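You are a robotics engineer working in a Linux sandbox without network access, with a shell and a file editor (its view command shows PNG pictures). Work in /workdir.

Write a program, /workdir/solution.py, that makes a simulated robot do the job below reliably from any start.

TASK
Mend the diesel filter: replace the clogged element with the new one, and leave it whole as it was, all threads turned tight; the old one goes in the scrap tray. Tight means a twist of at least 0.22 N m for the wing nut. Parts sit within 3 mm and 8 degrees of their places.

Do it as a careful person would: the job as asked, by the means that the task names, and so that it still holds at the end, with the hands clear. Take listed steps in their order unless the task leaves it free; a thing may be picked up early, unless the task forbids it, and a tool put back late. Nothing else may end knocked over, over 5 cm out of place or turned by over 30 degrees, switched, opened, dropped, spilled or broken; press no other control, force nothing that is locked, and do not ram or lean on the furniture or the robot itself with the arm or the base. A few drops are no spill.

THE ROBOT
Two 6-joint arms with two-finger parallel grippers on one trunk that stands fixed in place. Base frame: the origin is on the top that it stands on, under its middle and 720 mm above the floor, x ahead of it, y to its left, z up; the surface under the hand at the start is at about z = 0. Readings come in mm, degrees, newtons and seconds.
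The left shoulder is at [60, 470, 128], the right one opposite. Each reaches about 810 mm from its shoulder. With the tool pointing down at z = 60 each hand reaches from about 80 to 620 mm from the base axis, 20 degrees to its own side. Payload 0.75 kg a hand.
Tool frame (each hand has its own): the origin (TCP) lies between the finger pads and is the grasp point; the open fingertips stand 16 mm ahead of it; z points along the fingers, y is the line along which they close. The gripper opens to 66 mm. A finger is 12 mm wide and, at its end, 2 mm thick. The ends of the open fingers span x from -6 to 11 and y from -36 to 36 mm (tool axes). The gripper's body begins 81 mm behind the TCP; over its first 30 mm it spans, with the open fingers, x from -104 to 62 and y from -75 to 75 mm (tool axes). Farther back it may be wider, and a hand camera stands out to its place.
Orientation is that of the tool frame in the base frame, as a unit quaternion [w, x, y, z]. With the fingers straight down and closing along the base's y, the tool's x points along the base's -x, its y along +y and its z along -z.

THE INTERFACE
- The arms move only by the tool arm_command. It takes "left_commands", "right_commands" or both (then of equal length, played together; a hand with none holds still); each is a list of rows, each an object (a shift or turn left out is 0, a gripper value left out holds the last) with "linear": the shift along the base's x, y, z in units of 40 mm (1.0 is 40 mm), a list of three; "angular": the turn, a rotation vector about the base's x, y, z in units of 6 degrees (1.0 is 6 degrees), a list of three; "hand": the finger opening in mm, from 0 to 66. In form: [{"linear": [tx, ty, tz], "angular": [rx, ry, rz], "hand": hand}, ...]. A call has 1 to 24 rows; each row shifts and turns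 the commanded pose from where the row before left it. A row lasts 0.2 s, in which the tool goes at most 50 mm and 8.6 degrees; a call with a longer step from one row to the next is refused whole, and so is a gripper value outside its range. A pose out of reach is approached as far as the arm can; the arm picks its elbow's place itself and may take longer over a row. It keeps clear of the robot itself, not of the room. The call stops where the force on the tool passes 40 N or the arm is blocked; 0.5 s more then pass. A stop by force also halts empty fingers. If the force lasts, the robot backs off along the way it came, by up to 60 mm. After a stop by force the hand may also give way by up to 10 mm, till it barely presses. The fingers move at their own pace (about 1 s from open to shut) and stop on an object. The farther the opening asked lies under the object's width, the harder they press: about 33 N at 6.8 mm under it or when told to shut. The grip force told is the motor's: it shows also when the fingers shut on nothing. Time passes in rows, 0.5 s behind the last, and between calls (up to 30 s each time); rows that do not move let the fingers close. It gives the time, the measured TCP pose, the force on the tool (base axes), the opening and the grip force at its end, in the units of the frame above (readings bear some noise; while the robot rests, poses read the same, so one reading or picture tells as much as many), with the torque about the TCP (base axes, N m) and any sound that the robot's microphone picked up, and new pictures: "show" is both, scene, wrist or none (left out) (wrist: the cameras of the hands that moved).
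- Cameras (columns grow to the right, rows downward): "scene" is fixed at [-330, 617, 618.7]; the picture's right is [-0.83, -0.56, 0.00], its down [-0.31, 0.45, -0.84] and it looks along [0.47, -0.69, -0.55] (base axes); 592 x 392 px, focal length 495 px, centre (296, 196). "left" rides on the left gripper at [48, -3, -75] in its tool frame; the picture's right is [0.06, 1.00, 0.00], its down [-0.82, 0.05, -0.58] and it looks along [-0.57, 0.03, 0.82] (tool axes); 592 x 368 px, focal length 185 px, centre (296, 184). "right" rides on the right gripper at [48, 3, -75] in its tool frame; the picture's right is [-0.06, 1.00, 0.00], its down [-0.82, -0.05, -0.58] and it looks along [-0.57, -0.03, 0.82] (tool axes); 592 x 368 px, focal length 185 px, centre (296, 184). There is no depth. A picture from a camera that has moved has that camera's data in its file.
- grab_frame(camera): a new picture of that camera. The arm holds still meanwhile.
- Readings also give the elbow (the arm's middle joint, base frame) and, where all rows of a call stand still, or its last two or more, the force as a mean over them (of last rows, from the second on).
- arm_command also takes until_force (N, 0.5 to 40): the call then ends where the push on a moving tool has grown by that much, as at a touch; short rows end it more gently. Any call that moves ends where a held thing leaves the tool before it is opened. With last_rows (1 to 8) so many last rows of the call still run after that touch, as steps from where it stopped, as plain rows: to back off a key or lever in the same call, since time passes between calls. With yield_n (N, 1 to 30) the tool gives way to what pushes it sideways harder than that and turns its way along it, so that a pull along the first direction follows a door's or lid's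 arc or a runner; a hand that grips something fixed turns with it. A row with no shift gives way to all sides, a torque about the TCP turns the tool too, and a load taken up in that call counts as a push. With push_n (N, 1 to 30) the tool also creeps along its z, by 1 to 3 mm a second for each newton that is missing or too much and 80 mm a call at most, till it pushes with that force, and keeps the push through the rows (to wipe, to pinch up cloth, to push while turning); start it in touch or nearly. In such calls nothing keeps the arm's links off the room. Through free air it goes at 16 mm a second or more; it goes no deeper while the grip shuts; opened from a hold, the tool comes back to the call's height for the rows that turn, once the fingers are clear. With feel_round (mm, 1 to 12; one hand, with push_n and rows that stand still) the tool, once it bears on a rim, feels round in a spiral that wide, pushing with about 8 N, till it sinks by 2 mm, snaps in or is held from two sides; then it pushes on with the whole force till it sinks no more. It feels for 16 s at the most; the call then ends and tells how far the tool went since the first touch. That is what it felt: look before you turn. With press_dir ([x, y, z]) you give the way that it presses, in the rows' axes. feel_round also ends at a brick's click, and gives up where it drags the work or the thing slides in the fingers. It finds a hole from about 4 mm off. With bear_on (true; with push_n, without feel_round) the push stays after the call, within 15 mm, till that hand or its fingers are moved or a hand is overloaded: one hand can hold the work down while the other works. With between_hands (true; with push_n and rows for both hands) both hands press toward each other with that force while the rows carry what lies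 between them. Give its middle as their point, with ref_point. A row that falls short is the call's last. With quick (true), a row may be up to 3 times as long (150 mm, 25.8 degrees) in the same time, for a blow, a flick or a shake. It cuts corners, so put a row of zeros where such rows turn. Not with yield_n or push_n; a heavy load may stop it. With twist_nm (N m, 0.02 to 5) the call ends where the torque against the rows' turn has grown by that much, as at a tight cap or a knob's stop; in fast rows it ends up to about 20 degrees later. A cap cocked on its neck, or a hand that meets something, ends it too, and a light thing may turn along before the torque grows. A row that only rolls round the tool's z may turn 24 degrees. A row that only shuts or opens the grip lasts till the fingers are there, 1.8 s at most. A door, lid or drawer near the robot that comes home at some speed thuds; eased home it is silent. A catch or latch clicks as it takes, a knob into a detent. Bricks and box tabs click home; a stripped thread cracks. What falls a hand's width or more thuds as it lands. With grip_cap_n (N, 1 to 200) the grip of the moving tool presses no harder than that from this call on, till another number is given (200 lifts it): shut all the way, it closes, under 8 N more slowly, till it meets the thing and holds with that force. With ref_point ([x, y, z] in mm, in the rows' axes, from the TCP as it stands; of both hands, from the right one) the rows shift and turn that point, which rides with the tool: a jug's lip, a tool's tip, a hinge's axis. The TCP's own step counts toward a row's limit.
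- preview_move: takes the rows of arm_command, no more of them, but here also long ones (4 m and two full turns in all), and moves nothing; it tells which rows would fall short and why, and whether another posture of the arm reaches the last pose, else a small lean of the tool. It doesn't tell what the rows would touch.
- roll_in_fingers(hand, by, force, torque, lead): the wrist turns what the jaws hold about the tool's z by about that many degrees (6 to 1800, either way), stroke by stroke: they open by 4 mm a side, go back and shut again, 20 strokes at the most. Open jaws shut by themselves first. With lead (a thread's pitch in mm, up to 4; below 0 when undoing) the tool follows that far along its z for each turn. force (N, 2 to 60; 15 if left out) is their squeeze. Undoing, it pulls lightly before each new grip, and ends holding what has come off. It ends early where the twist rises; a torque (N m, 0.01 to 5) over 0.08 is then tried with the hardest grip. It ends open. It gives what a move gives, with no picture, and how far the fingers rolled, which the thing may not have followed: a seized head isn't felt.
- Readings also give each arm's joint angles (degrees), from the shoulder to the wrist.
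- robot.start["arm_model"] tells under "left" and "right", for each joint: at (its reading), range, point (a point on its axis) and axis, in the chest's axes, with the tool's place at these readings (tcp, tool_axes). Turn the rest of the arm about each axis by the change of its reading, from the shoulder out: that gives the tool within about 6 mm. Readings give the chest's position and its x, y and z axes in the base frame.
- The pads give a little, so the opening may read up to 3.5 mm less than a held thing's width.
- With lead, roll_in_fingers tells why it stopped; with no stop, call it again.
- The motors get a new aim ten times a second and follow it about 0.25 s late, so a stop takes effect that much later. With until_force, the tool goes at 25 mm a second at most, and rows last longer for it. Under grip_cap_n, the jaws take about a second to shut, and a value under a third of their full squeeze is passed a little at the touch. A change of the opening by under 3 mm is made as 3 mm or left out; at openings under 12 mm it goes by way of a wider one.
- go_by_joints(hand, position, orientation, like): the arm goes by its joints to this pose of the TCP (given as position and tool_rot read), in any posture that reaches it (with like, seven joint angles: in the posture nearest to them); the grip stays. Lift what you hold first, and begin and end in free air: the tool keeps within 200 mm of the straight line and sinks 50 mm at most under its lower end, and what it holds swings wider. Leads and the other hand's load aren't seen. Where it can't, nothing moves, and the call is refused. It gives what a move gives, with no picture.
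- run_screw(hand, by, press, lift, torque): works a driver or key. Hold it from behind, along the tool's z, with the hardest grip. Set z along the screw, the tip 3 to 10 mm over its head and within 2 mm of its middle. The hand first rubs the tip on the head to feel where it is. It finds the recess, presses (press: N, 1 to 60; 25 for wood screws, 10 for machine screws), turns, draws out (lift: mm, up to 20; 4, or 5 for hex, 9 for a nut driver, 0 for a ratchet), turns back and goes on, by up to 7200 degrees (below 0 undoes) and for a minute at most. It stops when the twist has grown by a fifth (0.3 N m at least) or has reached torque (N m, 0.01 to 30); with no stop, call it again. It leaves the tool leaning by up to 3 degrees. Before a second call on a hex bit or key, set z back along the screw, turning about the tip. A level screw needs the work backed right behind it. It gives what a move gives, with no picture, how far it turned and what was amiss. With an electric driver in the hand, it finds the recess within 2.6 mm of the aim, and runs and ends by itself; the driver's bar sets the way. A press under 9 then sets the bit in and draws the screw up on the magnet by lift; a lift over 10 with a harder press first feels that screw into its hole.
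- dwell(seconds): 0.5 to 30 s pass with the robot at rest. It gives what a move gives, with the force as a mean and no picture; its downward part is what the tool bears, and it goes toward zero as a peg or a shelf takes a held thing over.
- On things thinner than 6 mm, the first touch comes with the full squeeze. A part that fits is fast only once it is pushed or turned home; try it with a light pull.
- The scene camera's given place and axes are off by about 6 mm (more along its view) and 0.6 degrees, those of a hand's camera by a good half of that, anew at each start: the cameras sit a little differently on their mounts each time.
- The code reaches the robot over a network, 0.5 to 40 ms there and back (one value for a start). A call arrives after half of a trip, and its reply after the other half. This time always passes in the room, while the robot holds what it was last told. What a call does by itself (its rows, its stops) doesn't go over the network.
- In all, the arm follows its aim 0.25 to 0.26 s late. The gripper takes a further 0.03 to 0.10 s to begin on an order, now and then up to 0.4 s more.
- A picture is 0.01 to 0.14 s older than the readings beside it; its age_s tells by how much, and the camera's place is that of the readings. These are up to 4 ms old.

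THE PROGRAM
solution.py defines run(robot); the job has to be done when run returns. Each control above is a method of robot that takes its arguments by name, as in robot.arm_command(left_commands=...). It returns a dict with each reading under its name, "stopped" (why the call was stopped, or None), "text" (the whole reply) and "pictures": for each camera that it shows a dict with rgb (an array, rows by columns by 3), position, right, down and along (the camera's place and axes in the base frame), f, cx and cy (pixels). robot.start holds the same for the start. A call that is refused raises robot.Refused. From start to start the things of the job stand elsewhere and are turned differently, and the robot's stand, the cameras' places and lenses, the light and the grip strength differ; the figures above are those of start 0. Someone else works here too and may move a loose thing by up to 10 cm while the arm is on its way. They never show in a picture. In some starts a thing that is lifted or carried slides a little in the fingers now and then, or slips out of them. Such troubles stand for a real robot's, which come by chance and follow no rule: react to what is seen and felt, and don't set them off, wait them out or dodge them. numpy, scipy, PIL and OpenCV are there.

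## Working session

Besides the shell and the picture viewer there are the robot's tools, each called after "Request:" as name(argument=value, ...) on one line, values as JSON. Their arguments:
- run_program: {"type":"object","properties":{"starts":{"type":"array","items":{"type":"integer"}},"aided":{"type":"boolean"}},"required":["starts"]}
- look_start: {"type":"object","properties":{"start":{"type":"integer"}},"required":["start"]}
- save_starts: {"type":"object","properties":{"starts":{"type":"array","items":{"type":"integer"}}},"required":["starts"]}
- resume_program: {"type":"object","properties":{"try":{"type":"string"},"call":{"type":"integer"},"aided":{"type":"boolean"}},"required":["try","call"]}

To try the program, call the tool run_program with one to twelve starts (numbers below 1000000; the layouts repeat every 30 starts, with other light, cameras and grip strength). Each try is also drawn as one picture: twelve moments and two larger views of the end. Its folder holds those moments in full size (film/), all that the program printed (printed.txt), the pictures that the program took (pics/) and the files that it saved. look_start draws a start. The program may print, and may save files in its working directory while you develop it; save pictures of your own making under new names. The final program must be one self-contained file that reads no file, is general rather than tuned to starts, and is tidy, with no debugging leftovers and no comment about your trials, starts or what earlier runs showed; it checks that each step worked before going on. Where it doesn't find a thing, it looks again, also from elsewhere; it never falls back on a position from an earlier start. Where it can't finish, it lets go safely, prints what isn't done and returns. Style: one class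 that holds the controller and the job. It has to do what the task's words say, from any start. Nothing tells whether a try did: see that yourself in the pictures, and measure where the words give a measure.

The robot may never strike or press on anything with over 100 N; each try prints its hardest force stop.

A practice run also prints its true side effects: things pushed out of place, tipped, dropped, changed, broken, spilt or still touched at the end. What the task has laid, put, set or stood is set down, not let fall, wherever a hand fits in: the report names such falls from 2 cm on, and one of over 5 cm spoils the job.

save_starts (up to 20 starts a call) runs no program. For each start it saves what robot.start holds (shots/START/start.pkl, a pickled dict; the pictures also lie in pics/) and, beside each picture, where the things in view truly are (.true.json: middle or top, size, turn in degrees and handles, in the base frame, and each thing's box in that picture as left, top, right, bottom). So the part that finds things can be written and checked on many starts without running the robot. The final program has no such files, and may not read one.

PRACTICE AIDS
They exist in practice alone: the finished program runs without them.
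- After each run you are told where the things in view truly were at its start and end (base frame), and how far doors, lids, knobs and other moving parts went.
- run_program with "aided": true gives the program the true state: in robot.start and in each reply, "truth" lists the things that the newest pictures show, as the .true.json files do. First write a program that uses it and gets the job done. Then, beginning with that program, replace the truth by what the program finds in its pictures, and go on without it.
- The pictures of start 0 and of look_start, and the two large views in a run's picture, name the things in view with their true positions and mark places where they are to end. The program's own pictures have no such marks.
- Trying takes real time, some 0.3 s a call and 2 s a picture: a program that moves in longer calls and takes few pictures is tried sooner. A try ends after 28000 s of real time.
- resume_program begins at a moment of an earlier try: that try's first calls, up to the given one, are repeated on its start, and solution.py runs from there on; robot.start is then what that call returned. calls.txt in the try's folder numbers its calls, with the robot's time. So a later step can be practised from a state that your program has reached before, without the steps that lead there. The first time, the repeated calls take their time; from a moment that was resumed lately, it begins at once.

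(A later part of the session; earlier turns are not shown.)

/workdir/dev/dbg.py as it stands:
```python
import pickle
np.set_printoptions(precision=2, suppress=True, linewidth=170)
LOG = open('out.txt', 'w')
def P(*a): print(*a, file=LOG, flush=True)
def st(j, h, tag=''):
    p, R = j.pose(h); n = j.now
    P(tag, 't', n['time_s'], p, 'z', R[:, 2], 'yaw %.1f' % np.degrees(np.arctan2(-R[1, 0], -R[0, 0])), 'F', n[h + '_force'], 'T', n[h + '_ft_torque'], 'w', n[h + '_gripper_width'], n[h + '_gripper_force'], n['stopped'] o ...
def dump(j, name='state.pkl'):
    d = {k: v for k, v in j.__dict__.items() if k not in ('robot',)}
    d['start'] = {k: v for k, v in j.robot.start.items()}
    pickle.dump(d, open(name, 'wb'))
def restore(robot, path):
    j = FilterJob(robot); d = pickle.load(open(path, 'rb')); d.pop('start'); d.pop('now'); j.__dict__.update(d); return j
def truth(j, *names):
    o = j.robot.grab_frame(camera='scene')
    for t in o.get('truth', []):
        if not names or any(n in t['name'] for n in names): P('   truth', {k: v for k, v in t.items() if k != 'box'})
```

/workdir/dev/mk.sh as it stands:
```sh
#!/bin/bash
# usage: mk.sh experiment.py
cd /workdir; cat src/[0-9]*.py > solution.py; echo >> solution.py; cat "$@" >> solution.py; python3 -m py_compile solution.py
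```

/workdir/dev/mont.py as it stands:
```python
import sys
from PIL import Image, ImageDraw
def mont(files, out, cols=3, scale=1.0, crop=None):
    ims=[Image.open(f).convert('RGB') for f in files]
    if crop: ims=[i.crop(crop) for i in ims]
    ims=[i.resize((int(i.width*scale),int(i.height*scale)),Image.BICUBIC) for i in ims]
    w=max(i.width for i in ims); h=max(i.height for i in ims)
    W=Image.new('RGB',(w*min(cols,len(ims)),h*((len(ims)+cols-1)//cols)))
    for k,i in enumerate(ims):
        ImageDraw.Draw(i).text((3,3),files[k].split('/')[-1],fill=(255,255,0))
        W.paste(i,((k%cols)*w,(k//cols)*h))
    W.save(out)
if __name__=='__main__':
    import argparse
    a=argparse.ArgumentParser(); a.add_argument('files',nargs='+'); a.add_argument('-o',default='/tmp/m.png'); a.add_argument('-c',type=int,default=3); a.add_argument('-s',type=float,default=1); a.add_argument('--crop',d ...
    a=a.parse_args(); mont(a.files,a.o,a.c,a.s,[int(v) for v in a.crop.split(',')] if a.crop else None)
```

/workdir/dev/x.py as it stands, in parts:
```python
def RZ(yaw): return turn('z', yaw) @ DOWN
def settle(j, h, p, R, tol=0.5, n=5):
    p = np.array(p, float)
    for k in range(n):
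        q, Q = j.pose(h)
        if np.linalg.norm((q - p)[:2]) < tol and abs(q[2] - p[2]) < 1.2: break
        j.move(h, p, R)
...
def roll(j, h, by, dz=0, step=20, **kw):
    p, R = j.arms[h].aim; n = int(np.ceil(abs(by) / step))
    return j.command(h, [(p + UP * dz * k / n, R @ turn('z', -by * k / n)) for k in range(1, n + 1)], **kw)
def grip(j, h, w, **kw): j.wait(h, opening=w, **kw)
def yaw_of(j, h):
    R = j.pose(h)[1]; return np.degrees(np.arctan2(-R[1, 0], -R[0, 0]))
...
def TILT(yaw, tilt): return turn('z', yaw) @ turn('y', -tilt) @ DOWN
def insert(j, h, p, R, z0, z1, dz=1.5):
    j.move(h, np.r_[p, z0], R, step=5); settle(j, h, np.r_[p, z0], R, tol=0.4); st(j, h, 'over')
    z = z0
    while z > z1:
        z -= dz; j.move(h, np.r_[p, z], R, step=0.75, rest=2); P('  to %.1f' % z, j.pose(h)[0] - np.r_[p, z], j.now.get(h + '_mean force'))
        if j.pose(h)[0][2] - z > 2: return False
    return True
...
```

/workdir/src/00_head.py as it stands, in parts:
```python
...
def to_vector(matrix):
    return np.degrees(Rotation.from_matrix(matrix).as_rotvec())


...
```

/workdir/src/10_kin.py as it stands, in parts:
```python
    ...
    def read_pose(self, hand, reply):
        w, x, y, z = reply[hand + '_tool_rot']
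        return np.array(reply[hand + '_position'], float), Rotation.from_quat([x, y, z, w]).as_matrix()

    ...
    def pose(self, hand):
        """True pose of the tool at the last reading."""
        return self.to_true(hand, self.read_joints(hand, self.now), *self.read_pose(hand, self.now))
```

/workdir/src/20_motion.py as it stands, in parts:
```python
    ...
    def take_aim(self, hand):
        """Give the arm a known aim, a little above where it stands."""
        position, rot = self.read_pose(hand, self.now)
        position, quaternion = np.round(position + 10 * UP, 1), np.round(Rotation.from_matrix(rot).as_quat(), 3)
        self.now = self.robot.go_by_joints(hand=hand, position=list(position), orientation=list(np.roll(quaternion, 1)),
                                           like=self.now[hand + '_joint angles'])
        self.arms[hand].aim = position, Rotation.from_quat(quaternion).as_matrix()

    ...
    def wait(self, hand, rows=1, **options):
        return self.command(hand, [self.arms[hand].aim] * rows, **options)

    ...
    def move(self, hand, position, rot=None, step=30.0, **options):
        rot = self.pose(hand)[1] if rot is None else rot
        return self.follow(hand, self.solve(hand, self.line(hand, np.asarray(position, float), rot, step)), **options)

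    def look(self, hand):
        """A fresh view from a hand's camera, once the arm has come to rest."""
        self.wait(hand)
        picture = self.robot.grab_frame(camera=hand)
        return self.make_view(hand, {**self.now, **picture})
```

View /tmp/m.png

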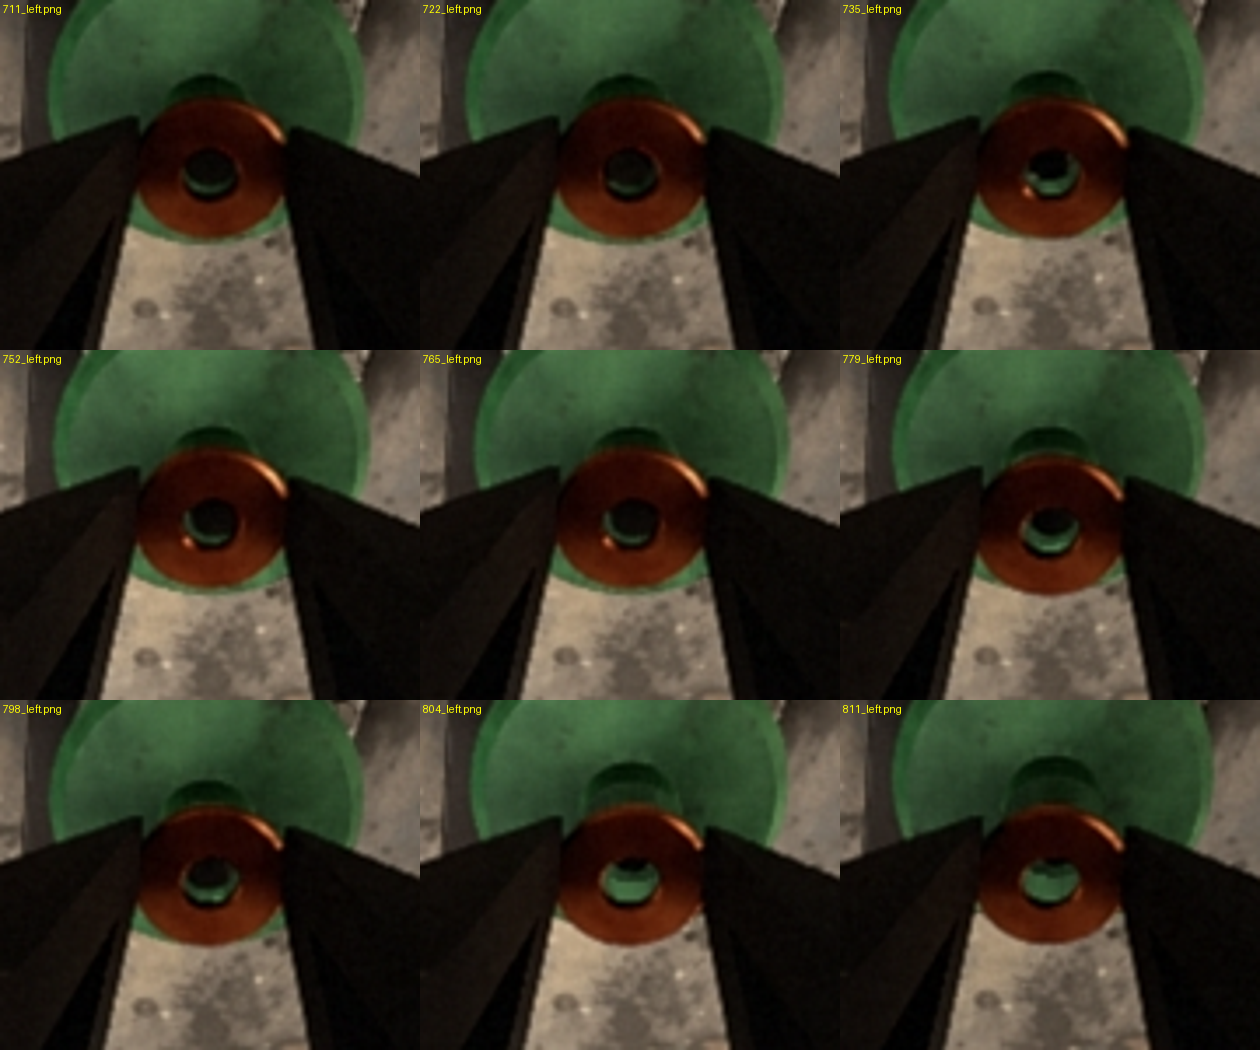

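```bash
cd /workdir && cat > dev/e7.py <<'EOF'
def run(robot):
    j = restore(robot, '/workdir/runs/026_start0/state.pkl'); h = 'left'; c = j.c + [0.5, 0.3]
    R = TILT(-77, 0); j.vs = []
    def L(): j.vs.append(j.look(h))
    def down(p, R, z0, z1):
        for z in np.linspace(z0, z1, int((z0 - z1) / 15) + 2)[1:]:
            j.move(h, np.r_[p, z], R, step=3); P('   down', j.pose(h)[0] - np.r_[p, z], j.now[h + '_force'])
    insert(j, h, c, R, 161, 148); L()
    grip(j, h, 40); j.move(h, np.r_[c, 185], R, step=8); L(); truth(j, 'washer', 'head')
    p = np.array([136., 250]); R = TILT(-45, 0)
    j.move(h, np.r_[p, 185], R, opening=58); j.move(h, np.r_[p, 70], R); L(); down(p, R, 70, 32); L()
    grip(j, h, 0); st(j, h, 'nut'); truth(j, 'nut')
    j.move(h, np.r_[p, 60], R, step=4); L(); truth(j, 'nut')
    R = RZ(0)
    j.move(h, np.r_[p, 200], R); j.move(h, np.r_[c, 200], R); L(); truth(j, 'nut')
    down(c, R, 200, 172); L()
    insert(j, h, c, R, 170, 155); L(); truth(j, 'nut', 'head'); st(j, h, 'on stud')
    dump(j)
EOF
dev/mk.sh dev/dbg.py dev/x.py dev/e7.py
```

```text
(no output)
```

Request:
resume_program(try="026_start0", call=638, aided=true)

```text
start 0: the program ran to its end; ended at 769 s after 57 calls; force stops 0; side effects: df nut is still touched; picture: runs/027_start0/film.png
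truly, at the start (base frame, mm): filter head middle [153.0, 61.0, 72.0], turned -85.0 degrees; new element middle [90.0, 302.0, 39.0], turned -43.0 degrees; filter cover middle [153.0, 61.0, 87.0], turned -85.0 degrees; copper washer middle [153.0, 61.0, 135.0], turned -85.0 degrees; wing nut middle [153.0, 61.0, 147.0], turned -85.0 degrees; leaflet middle [401.0, 20.0, 133.0], turned -95.0 degrees; scrap tray middle [108.0, -226.0, 18.0], turned -114.0 degrees; filter board middle [79.0, 291.0, 11.0], turned -77.0 degrees; thick short bolt middle [452.0, 469.0, 11.0], turned 67.0 degrees; thin short bolt middle [478.0, 505.0, 9.0], turned 105.0 degrees
truly, at the end (base frame, mm): filter head middle [153.0, 62.0, 72.0], turned -85.0 degrees; filter cover middle [153.0, 61.0, 87.0], turned -89.0 degrees; copper washer middle [153.0, 61.0, 136.0], turned -90.0 degrees; wing nut middle [155.0, 64.0, 154.0], turned -94.0 degrees; clogged element middle [105.0, -223.0, 34.0], turned -86.0 degrees; scrap top [108.0, -226.0, 4.0], turned -114.0 degrees; leaflet middle [401.0, 20.0, 133.0], turned -95.0 degrees; scrap tray middle [108.0, -226.0, 18.0], turned -114.0 degrees; filter board middle [80.0, 290.0, 11.0], turned -77.0 degrees; pebble middle [561.0, -297.0, 4.0], turned -13.0 degrees
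```

```bash
cd /workdir && cat runs/027_start0/out.txt; tail -2 runs/027_start0/calls.txt; python3 dev/mont.py $(ls runs/027_start0/pics/*_left.png | tail -9) -c 3 -s 2.4 --crop 200,70,392,230
```

```text
over t 716.7 [157.8   63.8  157.88] z [ 0.    0.01 -1.  ] yaw -77.1 F [0.9, 0.6, 0.4] T [-0.21, -0.08, -0.03] w 21.1 33.0  
  to 159.5 [-0.34  2.61 -1.62] [0.46, -1.66, 2.63]
  to 158.0 [-0.23  1.81 -0.78] [1.22, -5.13, 4.43]
  to 156.5 [-0.23  1.6   0.33] [1.22, -5.99, 6.71]
  to 155.0 [-0.23  1.49  1.73] [0.65, -3.63, 7.96]
  to 153.5 [-0.23  1.61  2.94] [0.88, -5.12, 8.47]
   truth {'name': 'filter head', 'centre': [153.0, 62.0, 72.0], 'size': [160.0, 110.0, 143.0], 'yaw': -85.0, 'tilt': 0, 'foot_top_z': [0.0, 143.0]}
   truth {'name': 'copper washer', 'centre': [153.0, 61.0, 136.0], 'size': [24.0, 24.0, 3.0], 'yaw': -90.0, 'tilt': 0, 'foot_top_z': [134.0, 137.0]}
   down [-1.24  4.38 -1.66] [0.5, -0.4, 1.4]
   down [-1.27  4.44 -1.54] [0.6, -0.6, 2.1]
   down [-1.21  3.5  -0.14] [0.5, -0.9, 3.0]
nut t 740.3 [134.79 254.03  30.65] z [-0.  0. -1.] yaw -45.3 F [0.7, -1.7, 4.5] T [0.14, 0.05, 0.02] w 42.2 32.5  
   truth {'name': 'wing nut', 'centre': [132.0, 251.0, 20.0], 'size': [45.0, 16.0, 21.0], 'yaw': -140.0, 'tilt': 0, 'foot_top_z': [9.0, 30.0]}
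   truth {'name': 'wing nut', 'centre': [132.0, 252.0, 48.0], 'size': [45.0, 16.0, 21.0], 'yaw': -140.0, 'tilt': 1, 'foot_top_z': [37.0, 59.0]}
   truth {'name': 'wing nut', 'centre': [154.0, 64.0, 188.0], 'size': [45.0, 16.0, 21.0], 'yaw': -94.0, 'tilt': 3, 'foot_top_z': [176.0, 199.0]}
   down [-2.3   4.29 -2.54] [-0.1, -1.1, 1.6]
   down [-1.98  4.64 -1.85] [-0.8, -0.2, 1.2]
over t 755.8 [156.35  65.15 169.16] z [ 0.  0. -1.] yaw -0.4 F [-0.4, 0.1, 0.7] T [0.1, 0.03, 0.04] w 42.2 32.0  
  to 168.5 [-1.67  3.74 -1.13] [-1.58, 5.4, -1.65]
  to 167.0 [-1.78  3.93 -1.34] [-1.03, 5.54, -1.75]
  to 165.5 [-1.67  3.94 -1.54] [-1.36, 5.18, -1.18]
  to 164.0 [-1.56  3.33 -0.01] [-0.79, 2.69, 2.03]
  to 162.5 [-1.45  3.01  1.73] [-0.52, 0.68, 3.86]
  to 161.0 [-1.66  3.51  2.82] [-0.39, 2.85, 4.27]
   truth {'name': 'filter head', 'centre': [153.0, 62.0, 72.0], 'size': [160.0, 110.0, 143.0], 'yaw': -85.0, 'tilt': 0, 'foot_top_z': [0.0, 143.0]}
   truth {'name': 'wing nut', 'centre': [155.0, 64.0, 154.0], 'size': [45.0, 16.0, 21.0], 'yaw': -94.0, 'tilt': 3, 'foot_top_z': [142.0, 165.0]}
on stud t 769.5 [156.38  64.82 163.82] z [ 0.   -0.01 -1.  ] yaw -0.4 F [-0.5, 3.0, 4.9] T [0.1, -0.02, 0.02] w 42.2 32.2  
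694 769.5 s grab_frame
695 769.5 s grab_frame
```

View /tmp/m.png

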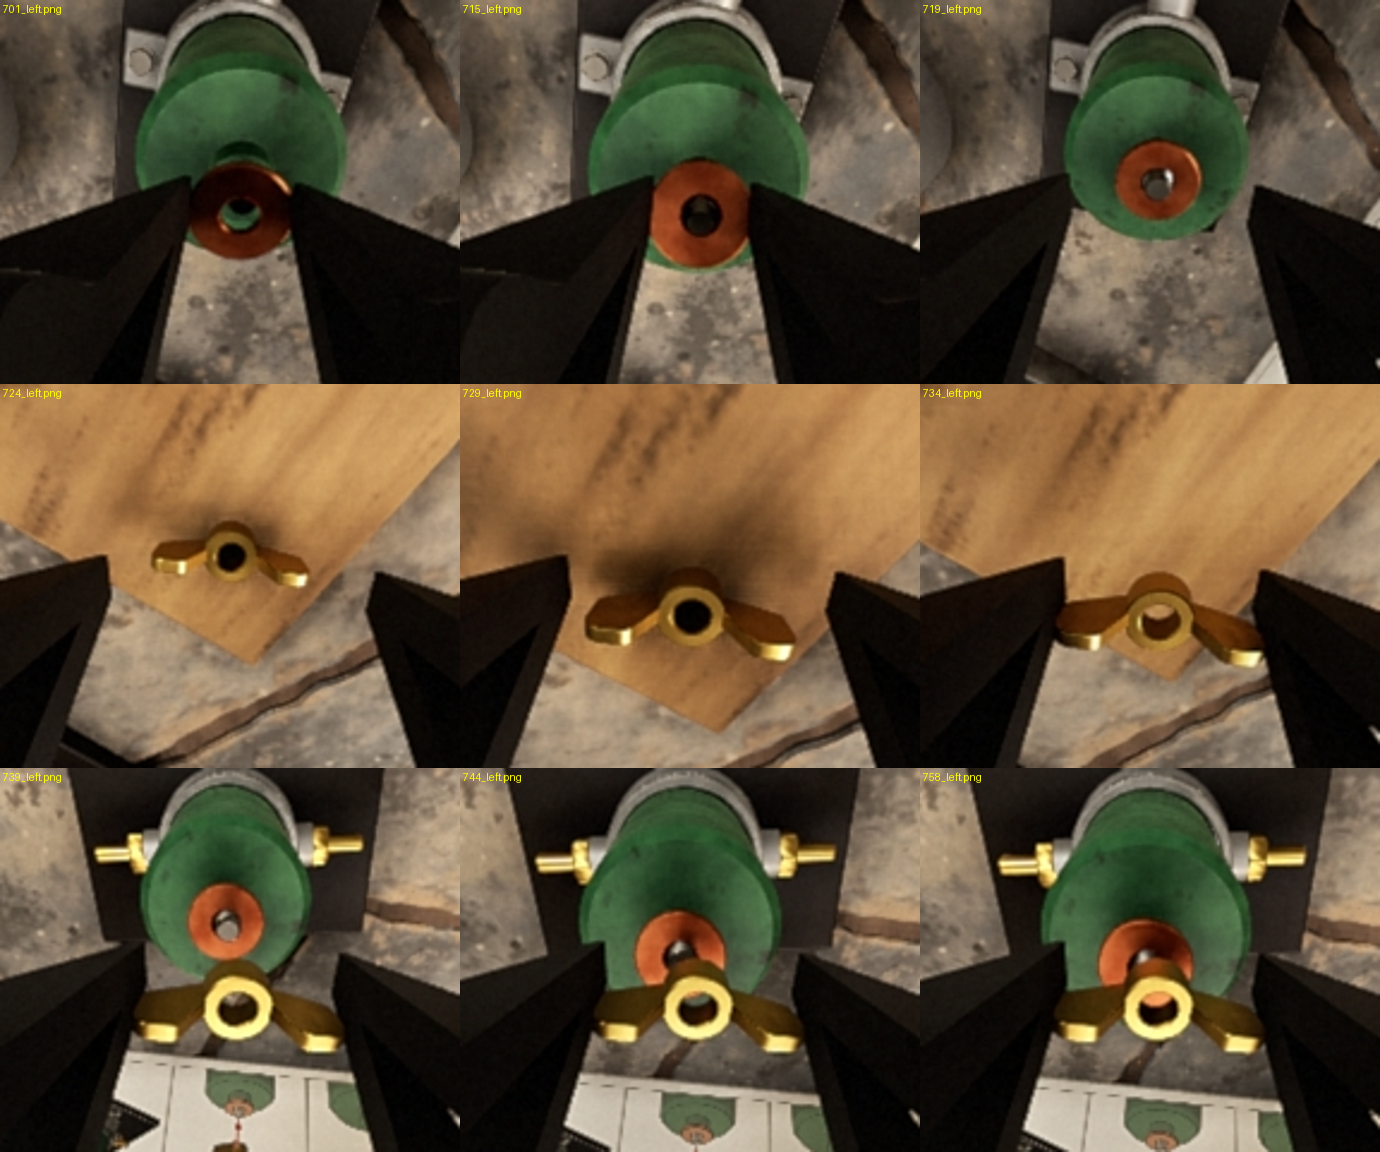

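```bash
cd /workdir && sed -i 's/    insert(j, h, c, R, 161, 148); L()/    j.take_aim(h); insert(j, h, c, R, 161, 148); L()/' dev/e7.py && dev/mk.sh dev/dbg.py dev/x.py dev/e7.py
```

```text
(no output)
```

Request:
resume_program(try="026_start0", call=638, aided=true)

```text
start 0: the program ran to its end; ended at 766 s after 55 calls; force stops 0; side effects: df nut is still touched; picture: runs/028_start0/film.png
truly, at the start (base frame, mm): filter head middle [153.0, 61.0, 72.0], turned -85.0 degrees; new element middle [90.0, 302.0, 39.0], turned -43.0 degrees; filter cover middle [153.0, 61.0, 87.0], turned -85.0 degrees; copper washer middle [153.0, 61.0, 135.0], turned -85.0 degrees; wing nut middle [153.0, 61.0, 147.0], turned -85.0 degrees; leaflet middle [401.0, 20.0, 133.0], turned -95.0 degrees; scrap tray middle [108.0, -226.0, 18.0], turned -114.0 degrees; filter board middle [79.0, 291.0, 11.0], turned -77.0 degrees; thick short bolt middle [452.0, 469.0, 11.0], turned 67.0 degrees; thin short bolt middle [478.0, 505.0, 9.0], turned 105.0 degrees
truly, at the end (base frame, mm): filter head middle [153.0, 62.0, 72.0], turned -85.0 degrees; filter cover middle [153.0, 61.0, 87.0], turned -89.0 degrees; copper washer middle [153.0, 61.0, 136.0], turned -85.0 degrees; wing nut middle [153.0, 62.0, 153.0], turned -93.0 degrees; clogged element middle [105.0, -223.0, 34.0], turned -86.0 degrees; scrap top [108.0, -226.0, 4.0], turned -114.0 degrees; leaflet middle [401.0, 20.0, 133.0], turned -95.0 degrees; scrap tray middle [108.0, -226.0, 18.0], turned -114.0 degrees; filter board middle [80.0, 290.0, 11.0], turned -77.0 degrees; pebble middle [561.0, -297.0, 4.0], turned -13.0 degrees
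```

```bash
cd /workdir && cat runs/028_start0/out.txt; tail -2 runs/028_start0/calls.txt; python3 dev/mont.py $(ls runs/028_start0/pics/*_left.png | tail -9) -c 3 -s 2.4 --crop 200,70,392,230
```

```text
over t 714.1 [157.7   61.21 161.  ] z [-0.    0.01 -1.  ] yaw -76.9 F [0.6, -0.9, 2.8] T [0.11, 0.06, 0.0] w 22.4 33.7  
  to 159.5 [-0.22 -0.5  -0.18] [1.58, -7.4, 0.65]
  to 158.0 [ 0.6  -0.49  0.43] [1.29, -6.76, 0.84]
  to 156.5 [ 0.38  0.71 -0.19] [1.81, -6.24, 0.79]
  to 155.0 [-0.01  0.88 -0.39] [0.11, -0.84, 1.72]
  to 153.5 [ 0.07  0.99 -0.51] [0.27, 0.28, 1.38]
  to 152.0 [ 0.09  0.29 -0.29] [0.81, -1.6, 3.96]
  to 150.5 [0.19 0.07 1.22] [-0.02, -0.32, 9.99]
  to 149.0 [ 0.49 -0.35  2.64] [0.04, -0.02, 12.77]
   truth {'name': 'filter head', 'centre': [153.0, 62.0, 72.0], 'size': [160.0, 110.0, 143.0], 'yaw': -85.0, 'tilt': 0, 'foot_top_z': [0.0, 143.0]}
   truth {'name': 'copper washer', 'centre': [153.0, 61.0, 136.0], 'size': [24.0, 24.0, 3.0], 'yaw': -85.0, 'tilt': 0, 'foot_top_z': [134.0, 137.0]}
   down [-0.44 -0.92  0.99] [1.3, -0.6, 2.9]
   down [-0.77 -0.77  0.29] [-0.7, -1.3, 2.1]
   down [-0.51 -0.6  -0.42] [-0.3, -0.5, 2.4]
nut t 741.5 [136.54 250.42  30.49] z [-0.  0. -1.] yaw -45.0 F [-0.1, -0.5, 6.8] T [0.05, 0.08, 0.07] w 42.6 32.7  
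   truth {'name': 'wing nut', 'centre': [131.0, 250.0, 20.0], 'size': [45.0, 16.0, 21.0], 'yaw': -138.0, 'tilt': 0, 'foot_top_z': [9.0, 30.0]}
   truth {'name': 'wing nut', 'centre': [132.0, 249.0, 49.0], 'size': [45.0, 16.0, 21.0], 'yaw': -138.0, 'tilt': 0, 'foot_top_z': [38.0, 59.0]}
   truth {'name': 'wing nut', 'centre': [154.0, 62.0, 190.0], 'size': [45.0, 16.0, 21.0], 'yaw': -93.0, 'tilt': 0, 'foot_top_z': [179.0, 201.0]}
   down [ 0.03  0.5  -0.51] [-0.9, -1.5, 2.0]
   down [ 0.07 -0.96 -0.5 ] [0.3, -0.7, 1.6]
over t 756.3 [158.    61.24 169.62] z [-0.  0. -1.] yaw -0.2 F [-0.3, -1.7, -2.4] T [0.16, 0.02, -0.04] w 42.2 31.2  
  to 168.5 [ 0.57 -0.05 -0.67] [1.48, -7.46, 1.13]
  to 167.0 [-1.63  0.12 -0.59] [-0.36, 2.03, 0.2]
  to 165.5 [0.67 0.41 0.31] [0.71, -3.49, 0.72]
  to 164.0 [ 0.46  0.92 -1.  ] [1.65, -4.72, 1.71]
  to 162.5 [0.46 0.82 0.51] [-1.01, 6.95, 3.32]
  to 161.0 [0.46 0.83 2.02] [0.34, 1.34, 10.48]
   truth {'name': 'filter head', 'centre': [153.0, 62.0, 72.0], 'size': [160.0, 110.0, 143.0], 'yaw': -85.0, 'tilt': 0, 'foot_top_z': [0.0, 143.0]}
   truth {'name': 'wing nut', 'centre': [153.0, 62.0, 153.0], 'size': [45.0, 16.0, 21.0], 'yaw': -93.0, 'tilt': 0, 'foot_top_z': [142.0, 163.0]}
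on stud t 765.5 [158.49  62.14 163.02] z [ 0. -0. -1.] yaw -0.1 F [0.8, 3.9, 10.3] T [0.22, 0.0, -0.02] w 42.2 31.5  
692 765.5 s grab_frame
693 765.6 s grab_frame
```

View /tmp/m.png

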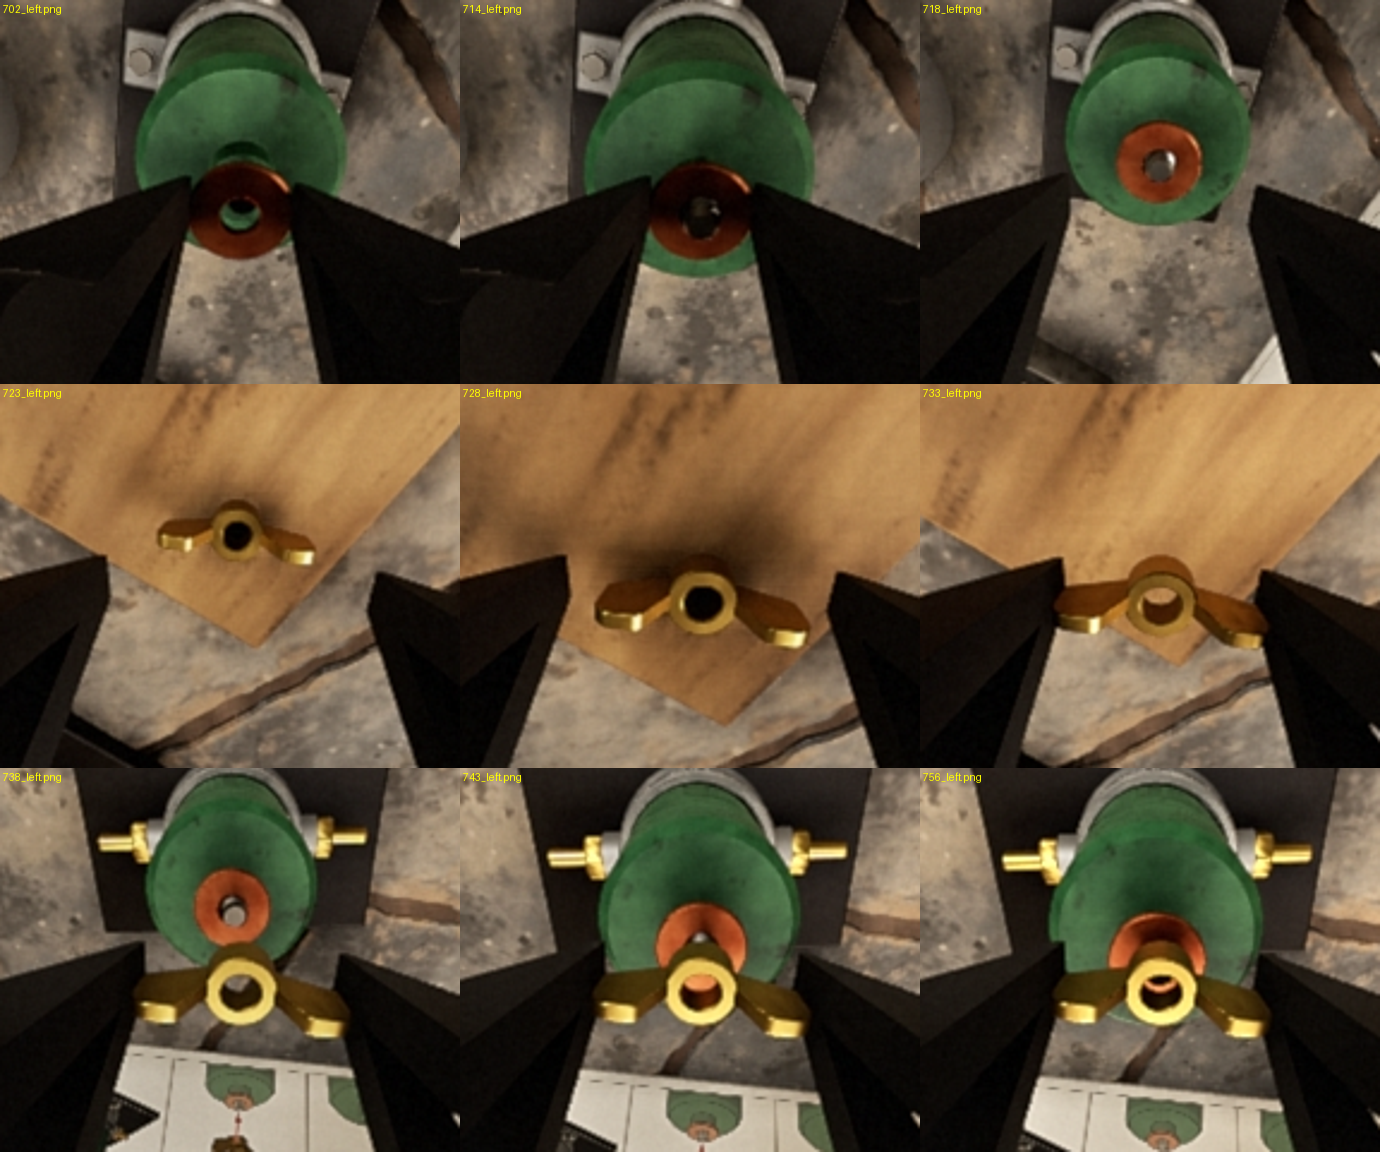

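```bash
cd /workdir && cat > dev/e7.py <<'EOF'
def run(robot):
    j = restore(robot, '/workdir/runs/028_start0/state.pkl'); h = 'left'; c = j.c + [0.5, 0.3]
    j.vs = []
    def L(): j.vs.append(j.look(h))
    z = 162.3
    j.move(h, np.r_[c, z], RZ(0), rest=2); st(j, h, 'eased')
    for k in range(11):
        for part in range(3):
            s = roll(j, h, -60, -0.21, step=15, twist_nm=0.25); st(j, h, 'stroke %d.%d' % (k, part))
            if s: break
        truth(j, 'nut', 'head')
        if s:
            P(j.now['text']); break
        if k == 1:
            p = j.pose(h)[0]; j.move(h, p + [0, 0, 3], step=1.5, rest=2); st(j, h, 'pull'); P(j.now[h + '_mean force']); j.move(h, p, step=1.5)
        z = j.pose(h)[0][2]
        grip(j, h, 58); j.move(h, np.r_[c, z], RZ(yaw_of(j, h))); roll(j, h, 180); settle(j, h, np.r_[c, z], RZ(0)); grip(j, h, 0); st(j, h, 'grip')
    L(); dump(j)
EOF
dev/mk.sh dev/dbg.py dev/x.py dev/e7.py
```

```text
(no output)
```

Request:
resume_program(try="028_start0", call=693, aided=true)

```text
start 0: the program ran to its end; ended at 869 s after 97 calls; force stops 0; side effects: df nut is still touched; picture: runs/029_start0/film.png
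truly, at the start (base frame, mm): filter head middle [153.0, 61.0, 72.0], turned -85.0 degrees; new element middle [90.0, 302.0, 39.0], turned -43.0 degrees; filter cover middle [153.0, 61.0, 87.0], turned -85.0 degrees; copper washer middle [153.0, 61.0, 135.0], turned -85.0 degrees; wing nut middle [153.0, 61.0, 147.0], turned -85.0 degrees; leaflet middle [401.0, 20.0, 133.0], turned -95.0 degrees; scrap tray middle [108.0, -226.0, 18.0], turned -114.0 degrees; filter board middle [79.0, 291.0, 11.0], turned -77.0 degrees; thick short bolt middle [452.0, 469.0, 11.0], turned 67.0 degrees; thin short bolt middle [478.0, 505.0, 9.0], turned 105.0 degrees
truly, at the end (base frame, mm): filter head middle [152.0, 63.0, 72.0], turned -86.0 degrees; filter cover middle [152.0, 62.0, 87.0], turned -90.0 degrees; copper washer middle [152.0, 62.0, 135.0], turned -86.0 degrees; wing nut middle [152.0, 63.0, 147.0], turned 94.0 degrees; clogged element middle [105.0, -223.0, 34.0], turned -86.0 degrees; scrap top [108.0, -226.0, 4.0], turned -114.0 degrees; leaflet middle [401.0, 20.0, 133.0], turned -95.0 degrees; scrap tray middle [108.0, -226.0, 18.0], turned -114.0 degrees; filter board middle [80.0, 290.0, 11.0], turned -77.0 degrees; pebble middle [561.0, -297.0, 4.0], turned -13.0 degrees
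```

```bash
cd /workdir && cut -c1-220 runs/029_start0/out.txt; tail -2 runs/029_start0/calls.txt
```

```text
eased t 766.8 [158.41  61.83 164.32] z [-0.  0. -1.] yaw 0.0 F [-0.9, 5.2, 2.7] T [-0.23, -0.04, 0.03] w 42.6 32.7  
stroke 0.0 t 768.1 [158.2   61.64 164.12] z [-0.  0. -1.] yaw -59.5 F [-0.6, 1.7, 1.5] T [0.17, 0.07, 0.06] w 42.6 32.7  
stroke 0.1 t 769.4 [157.92  61.53 163.91] z [-0.  0. -1.] yaw -119.8 F [-1.6, 5.6, 0.6] T [-0.13, -0.02, 0.05] w 42.6 32.7  
stroke 0.2 t 770.7 [157.59  61.83 163.5 ] z [-0.  0. -1.] yaw -179.4 F [-1.3, 5.5, 3.7] T [-0.21, 0.05, 0.04] w 42.6 32.7  
   truth {'name': 'filter head', 'centre': [153.0, 61.0, 72.0], 'size': [160.0, 110.0, 143.0], 'yaw': -85.0, 'tilt': 0, 'foot_top_z': [0.0, 143.0]}
   truth {'name': 'wing nut', 'centre': [153.0, 61.0, 152.0], 'size': [45.0, 16.0, 21.0], 'yaw': 88.0, 'tilt': 0, 'foot_top_z': [142.0, 163.0]}
grip t 777.0 [158.42  61.43 164.63] z [-0. -0. -1.] yaw 0.1 F [-0.7, 4.9, 0.3] T [0.1, -0.07, 0.0] w 42.9 32.7  
stroke 1.0 t 778.3 [158.3   61.22 164.43] z [-0. -0. -1.] yaw -59.2 F [-0.7, 2.1, 0.9] T [0.22, 0.04, 0.04] w 42.9 32.7  
stroke 1.1 t 779.6 [158.11  61.24 164.22] z [-0. -0. -1.] yaw -119.3 F [-0.8, 2.7, 1.8] T [0.2, 0.12, 0.02] w 42.9 32.7  
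stroke 1.2 t 780.9 [157.91  61.43 164.02] z [-0.  0. -1.] yaw -179.2 F [-2.3, 6.9, 1.1] T [0.09, 0.02, 0.06] w 42.9 33.5  
   truth {'name': 'filter head', 'centre': [153.0, 61.0, 72.0], 'size': [160.0, 110.0, 143.0], 'yaw': -85.0, 'tilt': 0, 'foot_top_z': [0.0, 143.0]}
   truth {'name': 'wing nut', 'centre': [153.0, 61.0, 152.0], 'size': [45.0, 16.0, 21.0], 'yaw': -92.0, 'tilt': 0, 'foot_top_z': [141.0, 162.0]}
pull t 782.3 [157.4   62.23 164.09] z [-0.  0. -1.] yaw -179.3 F [0.1, 0.3, -14.8] T [-0.19, -0.1, -0.01] w 42.9 33.1  
[-0.48, 1.42, -15.56]
grip t 791.9 [157.68  62.03 163.4 ] z [ 0.  0. -1.] yaw -0.1 F [2.3, -8.8, 0.0] T [0.05, 0.02, 0.01] w 42.9 32.8  
stroke 2.0 t 793.2 [157.7   62.12 163.2 ] z [ 0.  0. -1.] yaw -59.3 F [1.7, -6.6, -1.0] T [-0.17, 0.02, 0.03] w 42.6 32.8  
stroke 2.1 t 794.5 [157.68  62.12 162.9 ] z [ 0.  0. -1.] yaw -119.3 F [0.9, -7.1, -0.3] T [-0.16, -0.14, 0.06] w 42.6 32.4  
stroke 2.2 t 795.8 [157.79  62.13 162.5 ] z [ 0.  0. -1.] yaw -179.4 F [2.0, -8.5, 0.5] T [-0.34, -0.01, 0.01] w 42.6 33.1  
   truth {'name': 'filter head', 'centre': [153.0, 62.0, 72.0], 'size': [160.0, 110.0, 143.0], 'yaw': -85.0, 'tilt': 0, 'foot_top_z': [0.0, 143.0]}
   truth {'name': 'wing nut', 'centre': [153.0, 62.0, 151.0], 'size': [45.0, 16.0, 21.0], 'yaw': 89.0, 'tilt': 0, 'foot_top_z': [141.0, 162.0]}
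grip t 805.3 [157.89  62.22 163.49] z [ 0.  0. -1.] yaw 0.0 F [1.1, -3.1, -1.4] T [0.0, -0.1, 0.0] w 42.9 33.1  
stroke 3.0 t 806.8 [157.8   62.03 163.3 ] z [ 0.  0. -1.] yaw -59.3 F [0.7, -3.2, -1.3] T [0.07, 0.03, 0.03] w 42.9 33.2  
stroke 3.1 t 808.1 [157.59  61.84 163.1 ] z [ 0.  0. -1.] yaw -119.2 F [0.6, -2.3, -0.3] T [-0.06, -0.31, 0.07] w 42.9 32.6  
stroke 3.2 t 809.5 [157.5   62.03 162.9 ] z [ 0.  0. -1.] yaw -179.2 F [-0.7, -0.3, -2.7] T [-0.44, -0.04, 0.08] w 42.9 33.5  
   truth {'name': 'filter head', 'centre': [153.0, 62.0, 72.0], 'size': [160.0, 110.0, 143.0], 'yaw': -85.0, 'tilt': 0, 'foot_top_z': [0.0, 143.0]}
   truth {'name': 'wing nut', 'centre': [153.0, 62.0, 151.0], 'size': [45.0, 16.0, 21.0], 'yaw': -91.0, 'tilt': 0, 'foot_top_z': [140.0, 161.0]}
grip t 815.9 [158.4   62.34 162.09] z [-0.  0. -1.] yaw -0.2 F [-0.2, 2.9, 0.8] T [-0.17, 0.07, -0.02] w 42.9 33.1  
stroke 4.0 t 817.2 [158.2   61.83 161.9 ] z [ 0.  0. -1.] yaw -59.2 F [0.0, -0.1, 0.5] T [0.14, -0.19, 0.05] w 42.9 32.4  
stroke 4.1 t 818.5 [157.79  61.64 161.89] z [ 0.01  0.   -1.  ] yaw -119.3 F [-1.0, 1.8, 1.3] T [-0.31, -0.25, 0.08] w 42.9 33.0  
stroke 4.2 t 819.8 [157.38  62.12 161.48] z [ 0.    0.01 -1.  ] yaw -179.7 F [-1.5, -0.3, 5.3] T [-0.21, -0.04, 0.04] w 42.6 32.8  
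   truth {'name': 'filter head', 'centre': [153.0, 62.0, 72.0], 'size': [160.0, 110.0, 143.0], 'yaw': -85.0, 'tilt': 0, 'foot_top_z': [0.0, 143.0]}
   truth {'name': 'wing nut', 'centre': [153.0, 62.0, 150.0], 'size': [45.0, 16.0, 21.0], 'yaw': 89.0, 'tilt': 0, 'foot_top_z': [139.0, 160.0]}
grip t 825.6 [158.12  62.   161.52] z [-0.01  0.   -1.  ] yaw 0.0 F [0.6, -4.6, 0.7] T [0.28, 0.08, -0.02] w 42.9 32.7  
stroke 5.0 t 826.9 [157.81  61.92 161.21] z [-0.  0. -1.] yaw -59.1 F [0.6, -4.0, -0.1] T [0.2, 0.13, 0.01] w 42.9 32.6  
stroke 5.1 t 828.2 [157.41  61.83 161.01] z [-0.  0. -1.] yaw -119.2 F [0.2, -4.4, 1.2] T [0.32, 0.34, 0.05] w 42.9 32.7  
stroke 5.2 t 829.7 [157.3   62.12 160.81] z [-0.  0. -1.] yaw -179.5 F [0.5, -2.6, -0.8] T [0.32, 0.1, 0.06] w 42.6 32.8  
   truth {'name': 'filter head', 'centre': [153.0, 62.0, 72.0], 'size': [160.0, 110.0, 143.0], 'yaw': -85.0, 'tilt': 0, 'foot_top_z': [0.0, 143.0]}
   truth {'name': 'wing nut', 'centre': [153.0, 62.0, 149.0], 'size': [45.0, 16.0, 21.0], 'yaw': -90.0, 'tilt': 0, 'foot_top_z': [139.0, 160.0]}
grip t 838.9 [158.41  62.29 159.61] z [ 0.  0. -1.] yaw -0.1 F [0.9, -4.7, 0.2] T [0.01, 0.12, 0.02] w 42.2 32.9  
stroke 6.0 t 840.2 [158.11  61.62 159.62] z [ 0. -0. -1.] yaw -59.2 F [0.9, -4.0, -0.7] T [0.03, 0.07, 0.04] w 42.2 33.0  
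stroke 6.1 t 841.5 [156.79  61.68 159.41] z [ 0.  0. -1.] yaw -119.3 F [1.0, -3.4, 1.1] T [-0.16, 0.03, 0.08] w 42.2 32.9  
stroke 6.2 t 842.8 [156.68  62.53 158.98] z [ 0.    0.01 -1.  ] yaw -179.6 F [1.4, -4.9, 0.3] T [0.08, 0.0, 0.06] w 42.2 32.5  
   truth {'name': 'filter head', 'centre': [152.0, 62.0, 72.0], 'size': [160.0, 110.0, 143.0], 'yaw': -86.0, 'tilt': 0, 'foot_top_z': [0.0, 143.0]}
   truth {'name': 'wing nut', 'centre': [152.0, 62.0, 149.0], 'size': [45.0, 16.0, 21.0], 'yaw': 90.0, 'tilt': 0, 'foot_top_z': [138.0, 159.0]}
grip t 852.5 [158.73  62.42 158.41] z [-0.  0. -1.] yaw 0.2 F [1.2, -1.4, 0.2] T [-0.16, 0.02, -0.02] w 42.2 32.5  
stroke 7.0 t 853.8 [158.    62.11 158.11] z [ 0. -0. -1.] yaw -59.4 F [1.6, -4.9, -0.3] T [0.07, 0.1, 0.05] w 42.2 32.7  
stroke 7.1 t 855.2 [156.69  61.79 157.91] z [ 0.  0. -1.] yaw -119.5 F [-1.4, -0.7, -0.4] T [-0.2, -0.02, 0.06] w 42.2 32.8  
stroke 7.2 t 856.5 [156.18  62.7  157.48] z [ 0.    0.01 -1.  ] yaw -179.7 F [-0.7, 1.3, -0.7] T [-0.39, -0.13, 0.04] w 42.2 32.7  
   truth {'name': 'filter head', 'centre': [152.0, 62.0, 72.0], 'size': [160.0, 110.0, 143.0], 'yaw': -86.0, 'tilt': 0, 'foot_top_z': [0.0, 143.0]}
   truth {'name': 'wing nut', 'centre': [152.0, 62.0, 148.0], 'size': [45.0, 16.0, 21.0], 'yaw': -90.0, 'tilt': 0, 'foot_top_z': [137.0, 159.0]}
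grip t 864.2 [158.61  62.72 156.79] z [ 0.  0. -1.] yaw 0.2 F [1.0, -5.9, 1.0] T [0.48, 0.01, -0.03] w 41.9 33.1  
stroke 8.0 t 865.6 [157.5   62.39 156.4 ] z [ 0.  0. -1.] yaw -59.5 F [0.9, -4.3, -3.4] T [-0.06, 0.07, 0.05] w 41.9 33.1  
stroke 8.1 t 866.9 [156.28  62.49 156.08] z [ 0.01  0.   -1.  ] yaw -119.6 F [0.1, -1.6, -0.3] T [-0.27, -0.11, 0.07] w 41.9 33.1  
stroke 8.2 t 868.5 [155.78  63.29 155.88] z [ 0.  0. -1.] yaw -176.8 F [-0.1, 1.9, -0.3] T [-0.11, 0.02, -0.28] w 41.9 32.4 stopped in row 4 (left hand): the torque grew by the amount asked; the commanded pose is now the
   truth {'name': 'filter head', 'centre': [152.0, 63.0, 72.0], 'size': [160.0, 110.0, 143.0], 'yaw': -86.0, 'tilt': 0, 'foot_top_z': [0.0, 143.0]}
   truth {'name': 'wing nut', 'centre': [152.0, 63.0, 147.0], 'size': [45.0, 16.0, 21.0], 'yaw': 94.0, 'tilt': 0, 'foot_top_z': [137.0, 158.0]}
time_s: 868.5
left_position: [154.4, 66.3, 153.7]
left_tool_rot: [-0.016, 1.0, 0.01, 0.003]
left_force: [-0.1, 1.9, -0.3]
left_ft_torque: [-0.11, 0.02, -0.28]
left_gripper_width: 41.9
left_gripper_force: 32.4
left_joint angles: [77.2, 13.0, 0.0, 87.3, -0.8, 81.4, -101.6]
left_elbow: [87.9, 348.1, 407.0]
right_position: [195.7, -306.9, 247.6]
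right_tool_rot: [0.131, -0.633, 0.754, 0.115]
right_force: [0.7, -0.3, -0.3]
right_ft_torque: [-0.03, 0.0, 0.0]
right_gripper_width: 60.1
right_gripper_force: 0.1
right_joint angles: [37.2, -38.6, 0.0, 121.8, 13.9, 82.3, -42.9]
right_elbow: [-52.1, -555.0, 400.2]
left joints allow a turn about the tool's z of: [70.0, -270.0]
chest position: [0.1, 0.1, 128.1]
chest axes: [[1.0, 0.0, 0.0], [0.0, 1.0, 0.0], [0.0, 0.0, 1.0]]
stopped in row 4 (left hand): the torque grew by the amount asked; the commanded pose is now the measured one
789 869.2 s arm_command
790 869.2 s grab_frame
```

```bash
cd /workdir && tail -12 runs/029_start0/calls.txt; cat > dev/e7.py <<'EOF'
def run(robot):
    j = restore(robot, '/workdir/runs/029_start0/state.pkl'); h = 'left'; c = j.c + [-0.3, 1.2]
    j.vs = []
    def L(): j.vs.append(j.look(h))
    st(j, h, 'begin')
    grip(j, h, 58); y = yaw_of(j, h); j.take_aim(h); P(y)
    settle(j, h, np.r_[c, 160], RZ(y)); grip(j, h, 0); st(j, h, 'grip')
    for k in range(40):
        roll(j, h, -3); j.wait(h, 2); n = j.now
        R = j.arms[h].aim[1]; Q = j.read_pose(h, n)[1]
        P('yaw %.1f lag %.2f' % (yaw_of(j, h), to_vector(Q @ R.T)[2]), n[h + '_ft_torque'], n.get(h + '_mean force'), n[h + '_gripper_width'], [l for l in n['text'].split('\n') if 'sound' in l or 'heard' in l or 'crack' in l])
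        if abs(n[h + '_ft_torque'][2]) > 0.12: truth(j, 'nut', 'head')
        if k == 3: P(n['text'])
    L(); dump(j)
EOF
dev/mk.sh dev/dbg.py dev/x.py dev/e7.py
```

```text
779 858.1 s arm_command
780 860.4 s arm_command
781 861.2 s arm_command
782 861.9 s arm_command
783 862.6 s arm_command
784 864.2 s arm_command
785 865.6 s arm_command
786 866.9 s arm_command
787 868.5 s arm_command
788 868.5 s grab_frame
789 869.2 s arm_command
790 869.2 s grab_frame
```

Request:
resume_program(try="029_start0", call=786, aided=true)

```text
start 0: the program ran to its end; ended at 941 s after 115 calls; force stops 0; side effects: df nut is still touched; picture: runs/030_start0/film.png
truly, at the start (base frame, mm): filter head middle [153.0, 61.0, 72.0], turned -85.0 degrees; new element middle [90.0, 302.0, 39.0], turned -43.0 degrees; filter cover middle [153.0, 61.0, 87.0], turned -85.0 degrees; copper washer middle [153.0, 61.0, 135.0], turned -85.0 degrees; wing nut middle [153.0, 61.0, 147.0], turned -85.0 degrees; leaflet middle [401.0, 20.0, 133.0], turned -95.0 degrees; scrap tray middle [108.0, -226.0, 18.0], turned -114.0 degrees; filter board middle [79.0, 291.0, 11.0], turned -77.0 degrees; thick short bolt middle [452.0, 469.0, 11.0], turned 67.0 degrees; thin short bolt middle [478.0, 505.0, 9.0], turned 105.0 degrees
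truly, at the end (base frame, mm): filter head middle [153.0, 62.0, 72.0], turned -83.0 degrees; filter cover middle [154.0, 61.0, 87.0], turned -87.0 degrees; copper washer middle [154.0, 61.0, 135.0], turned -83.0 degrees; wing nut middle [153.0, 62.0, 147.0], turned 105.0 degrees; clogged element middle [105.0, -223.0, 34.0], turned -86.0 degrees; scrap top [108.0, -226.0, 4.0], turned -114.0 degrees; leaflet middle [401.0, 20.0, 133.0], turned -95.0 degrees; scrap tray middle [108.0, -226.0, 18.0], turned -114.0 degrees; filter board middle [80.0, 290.0, 11.0], turned -77.0 degrees; pebble middle [561.0, -297.0, 4.0], turned -13.0 degrees
```

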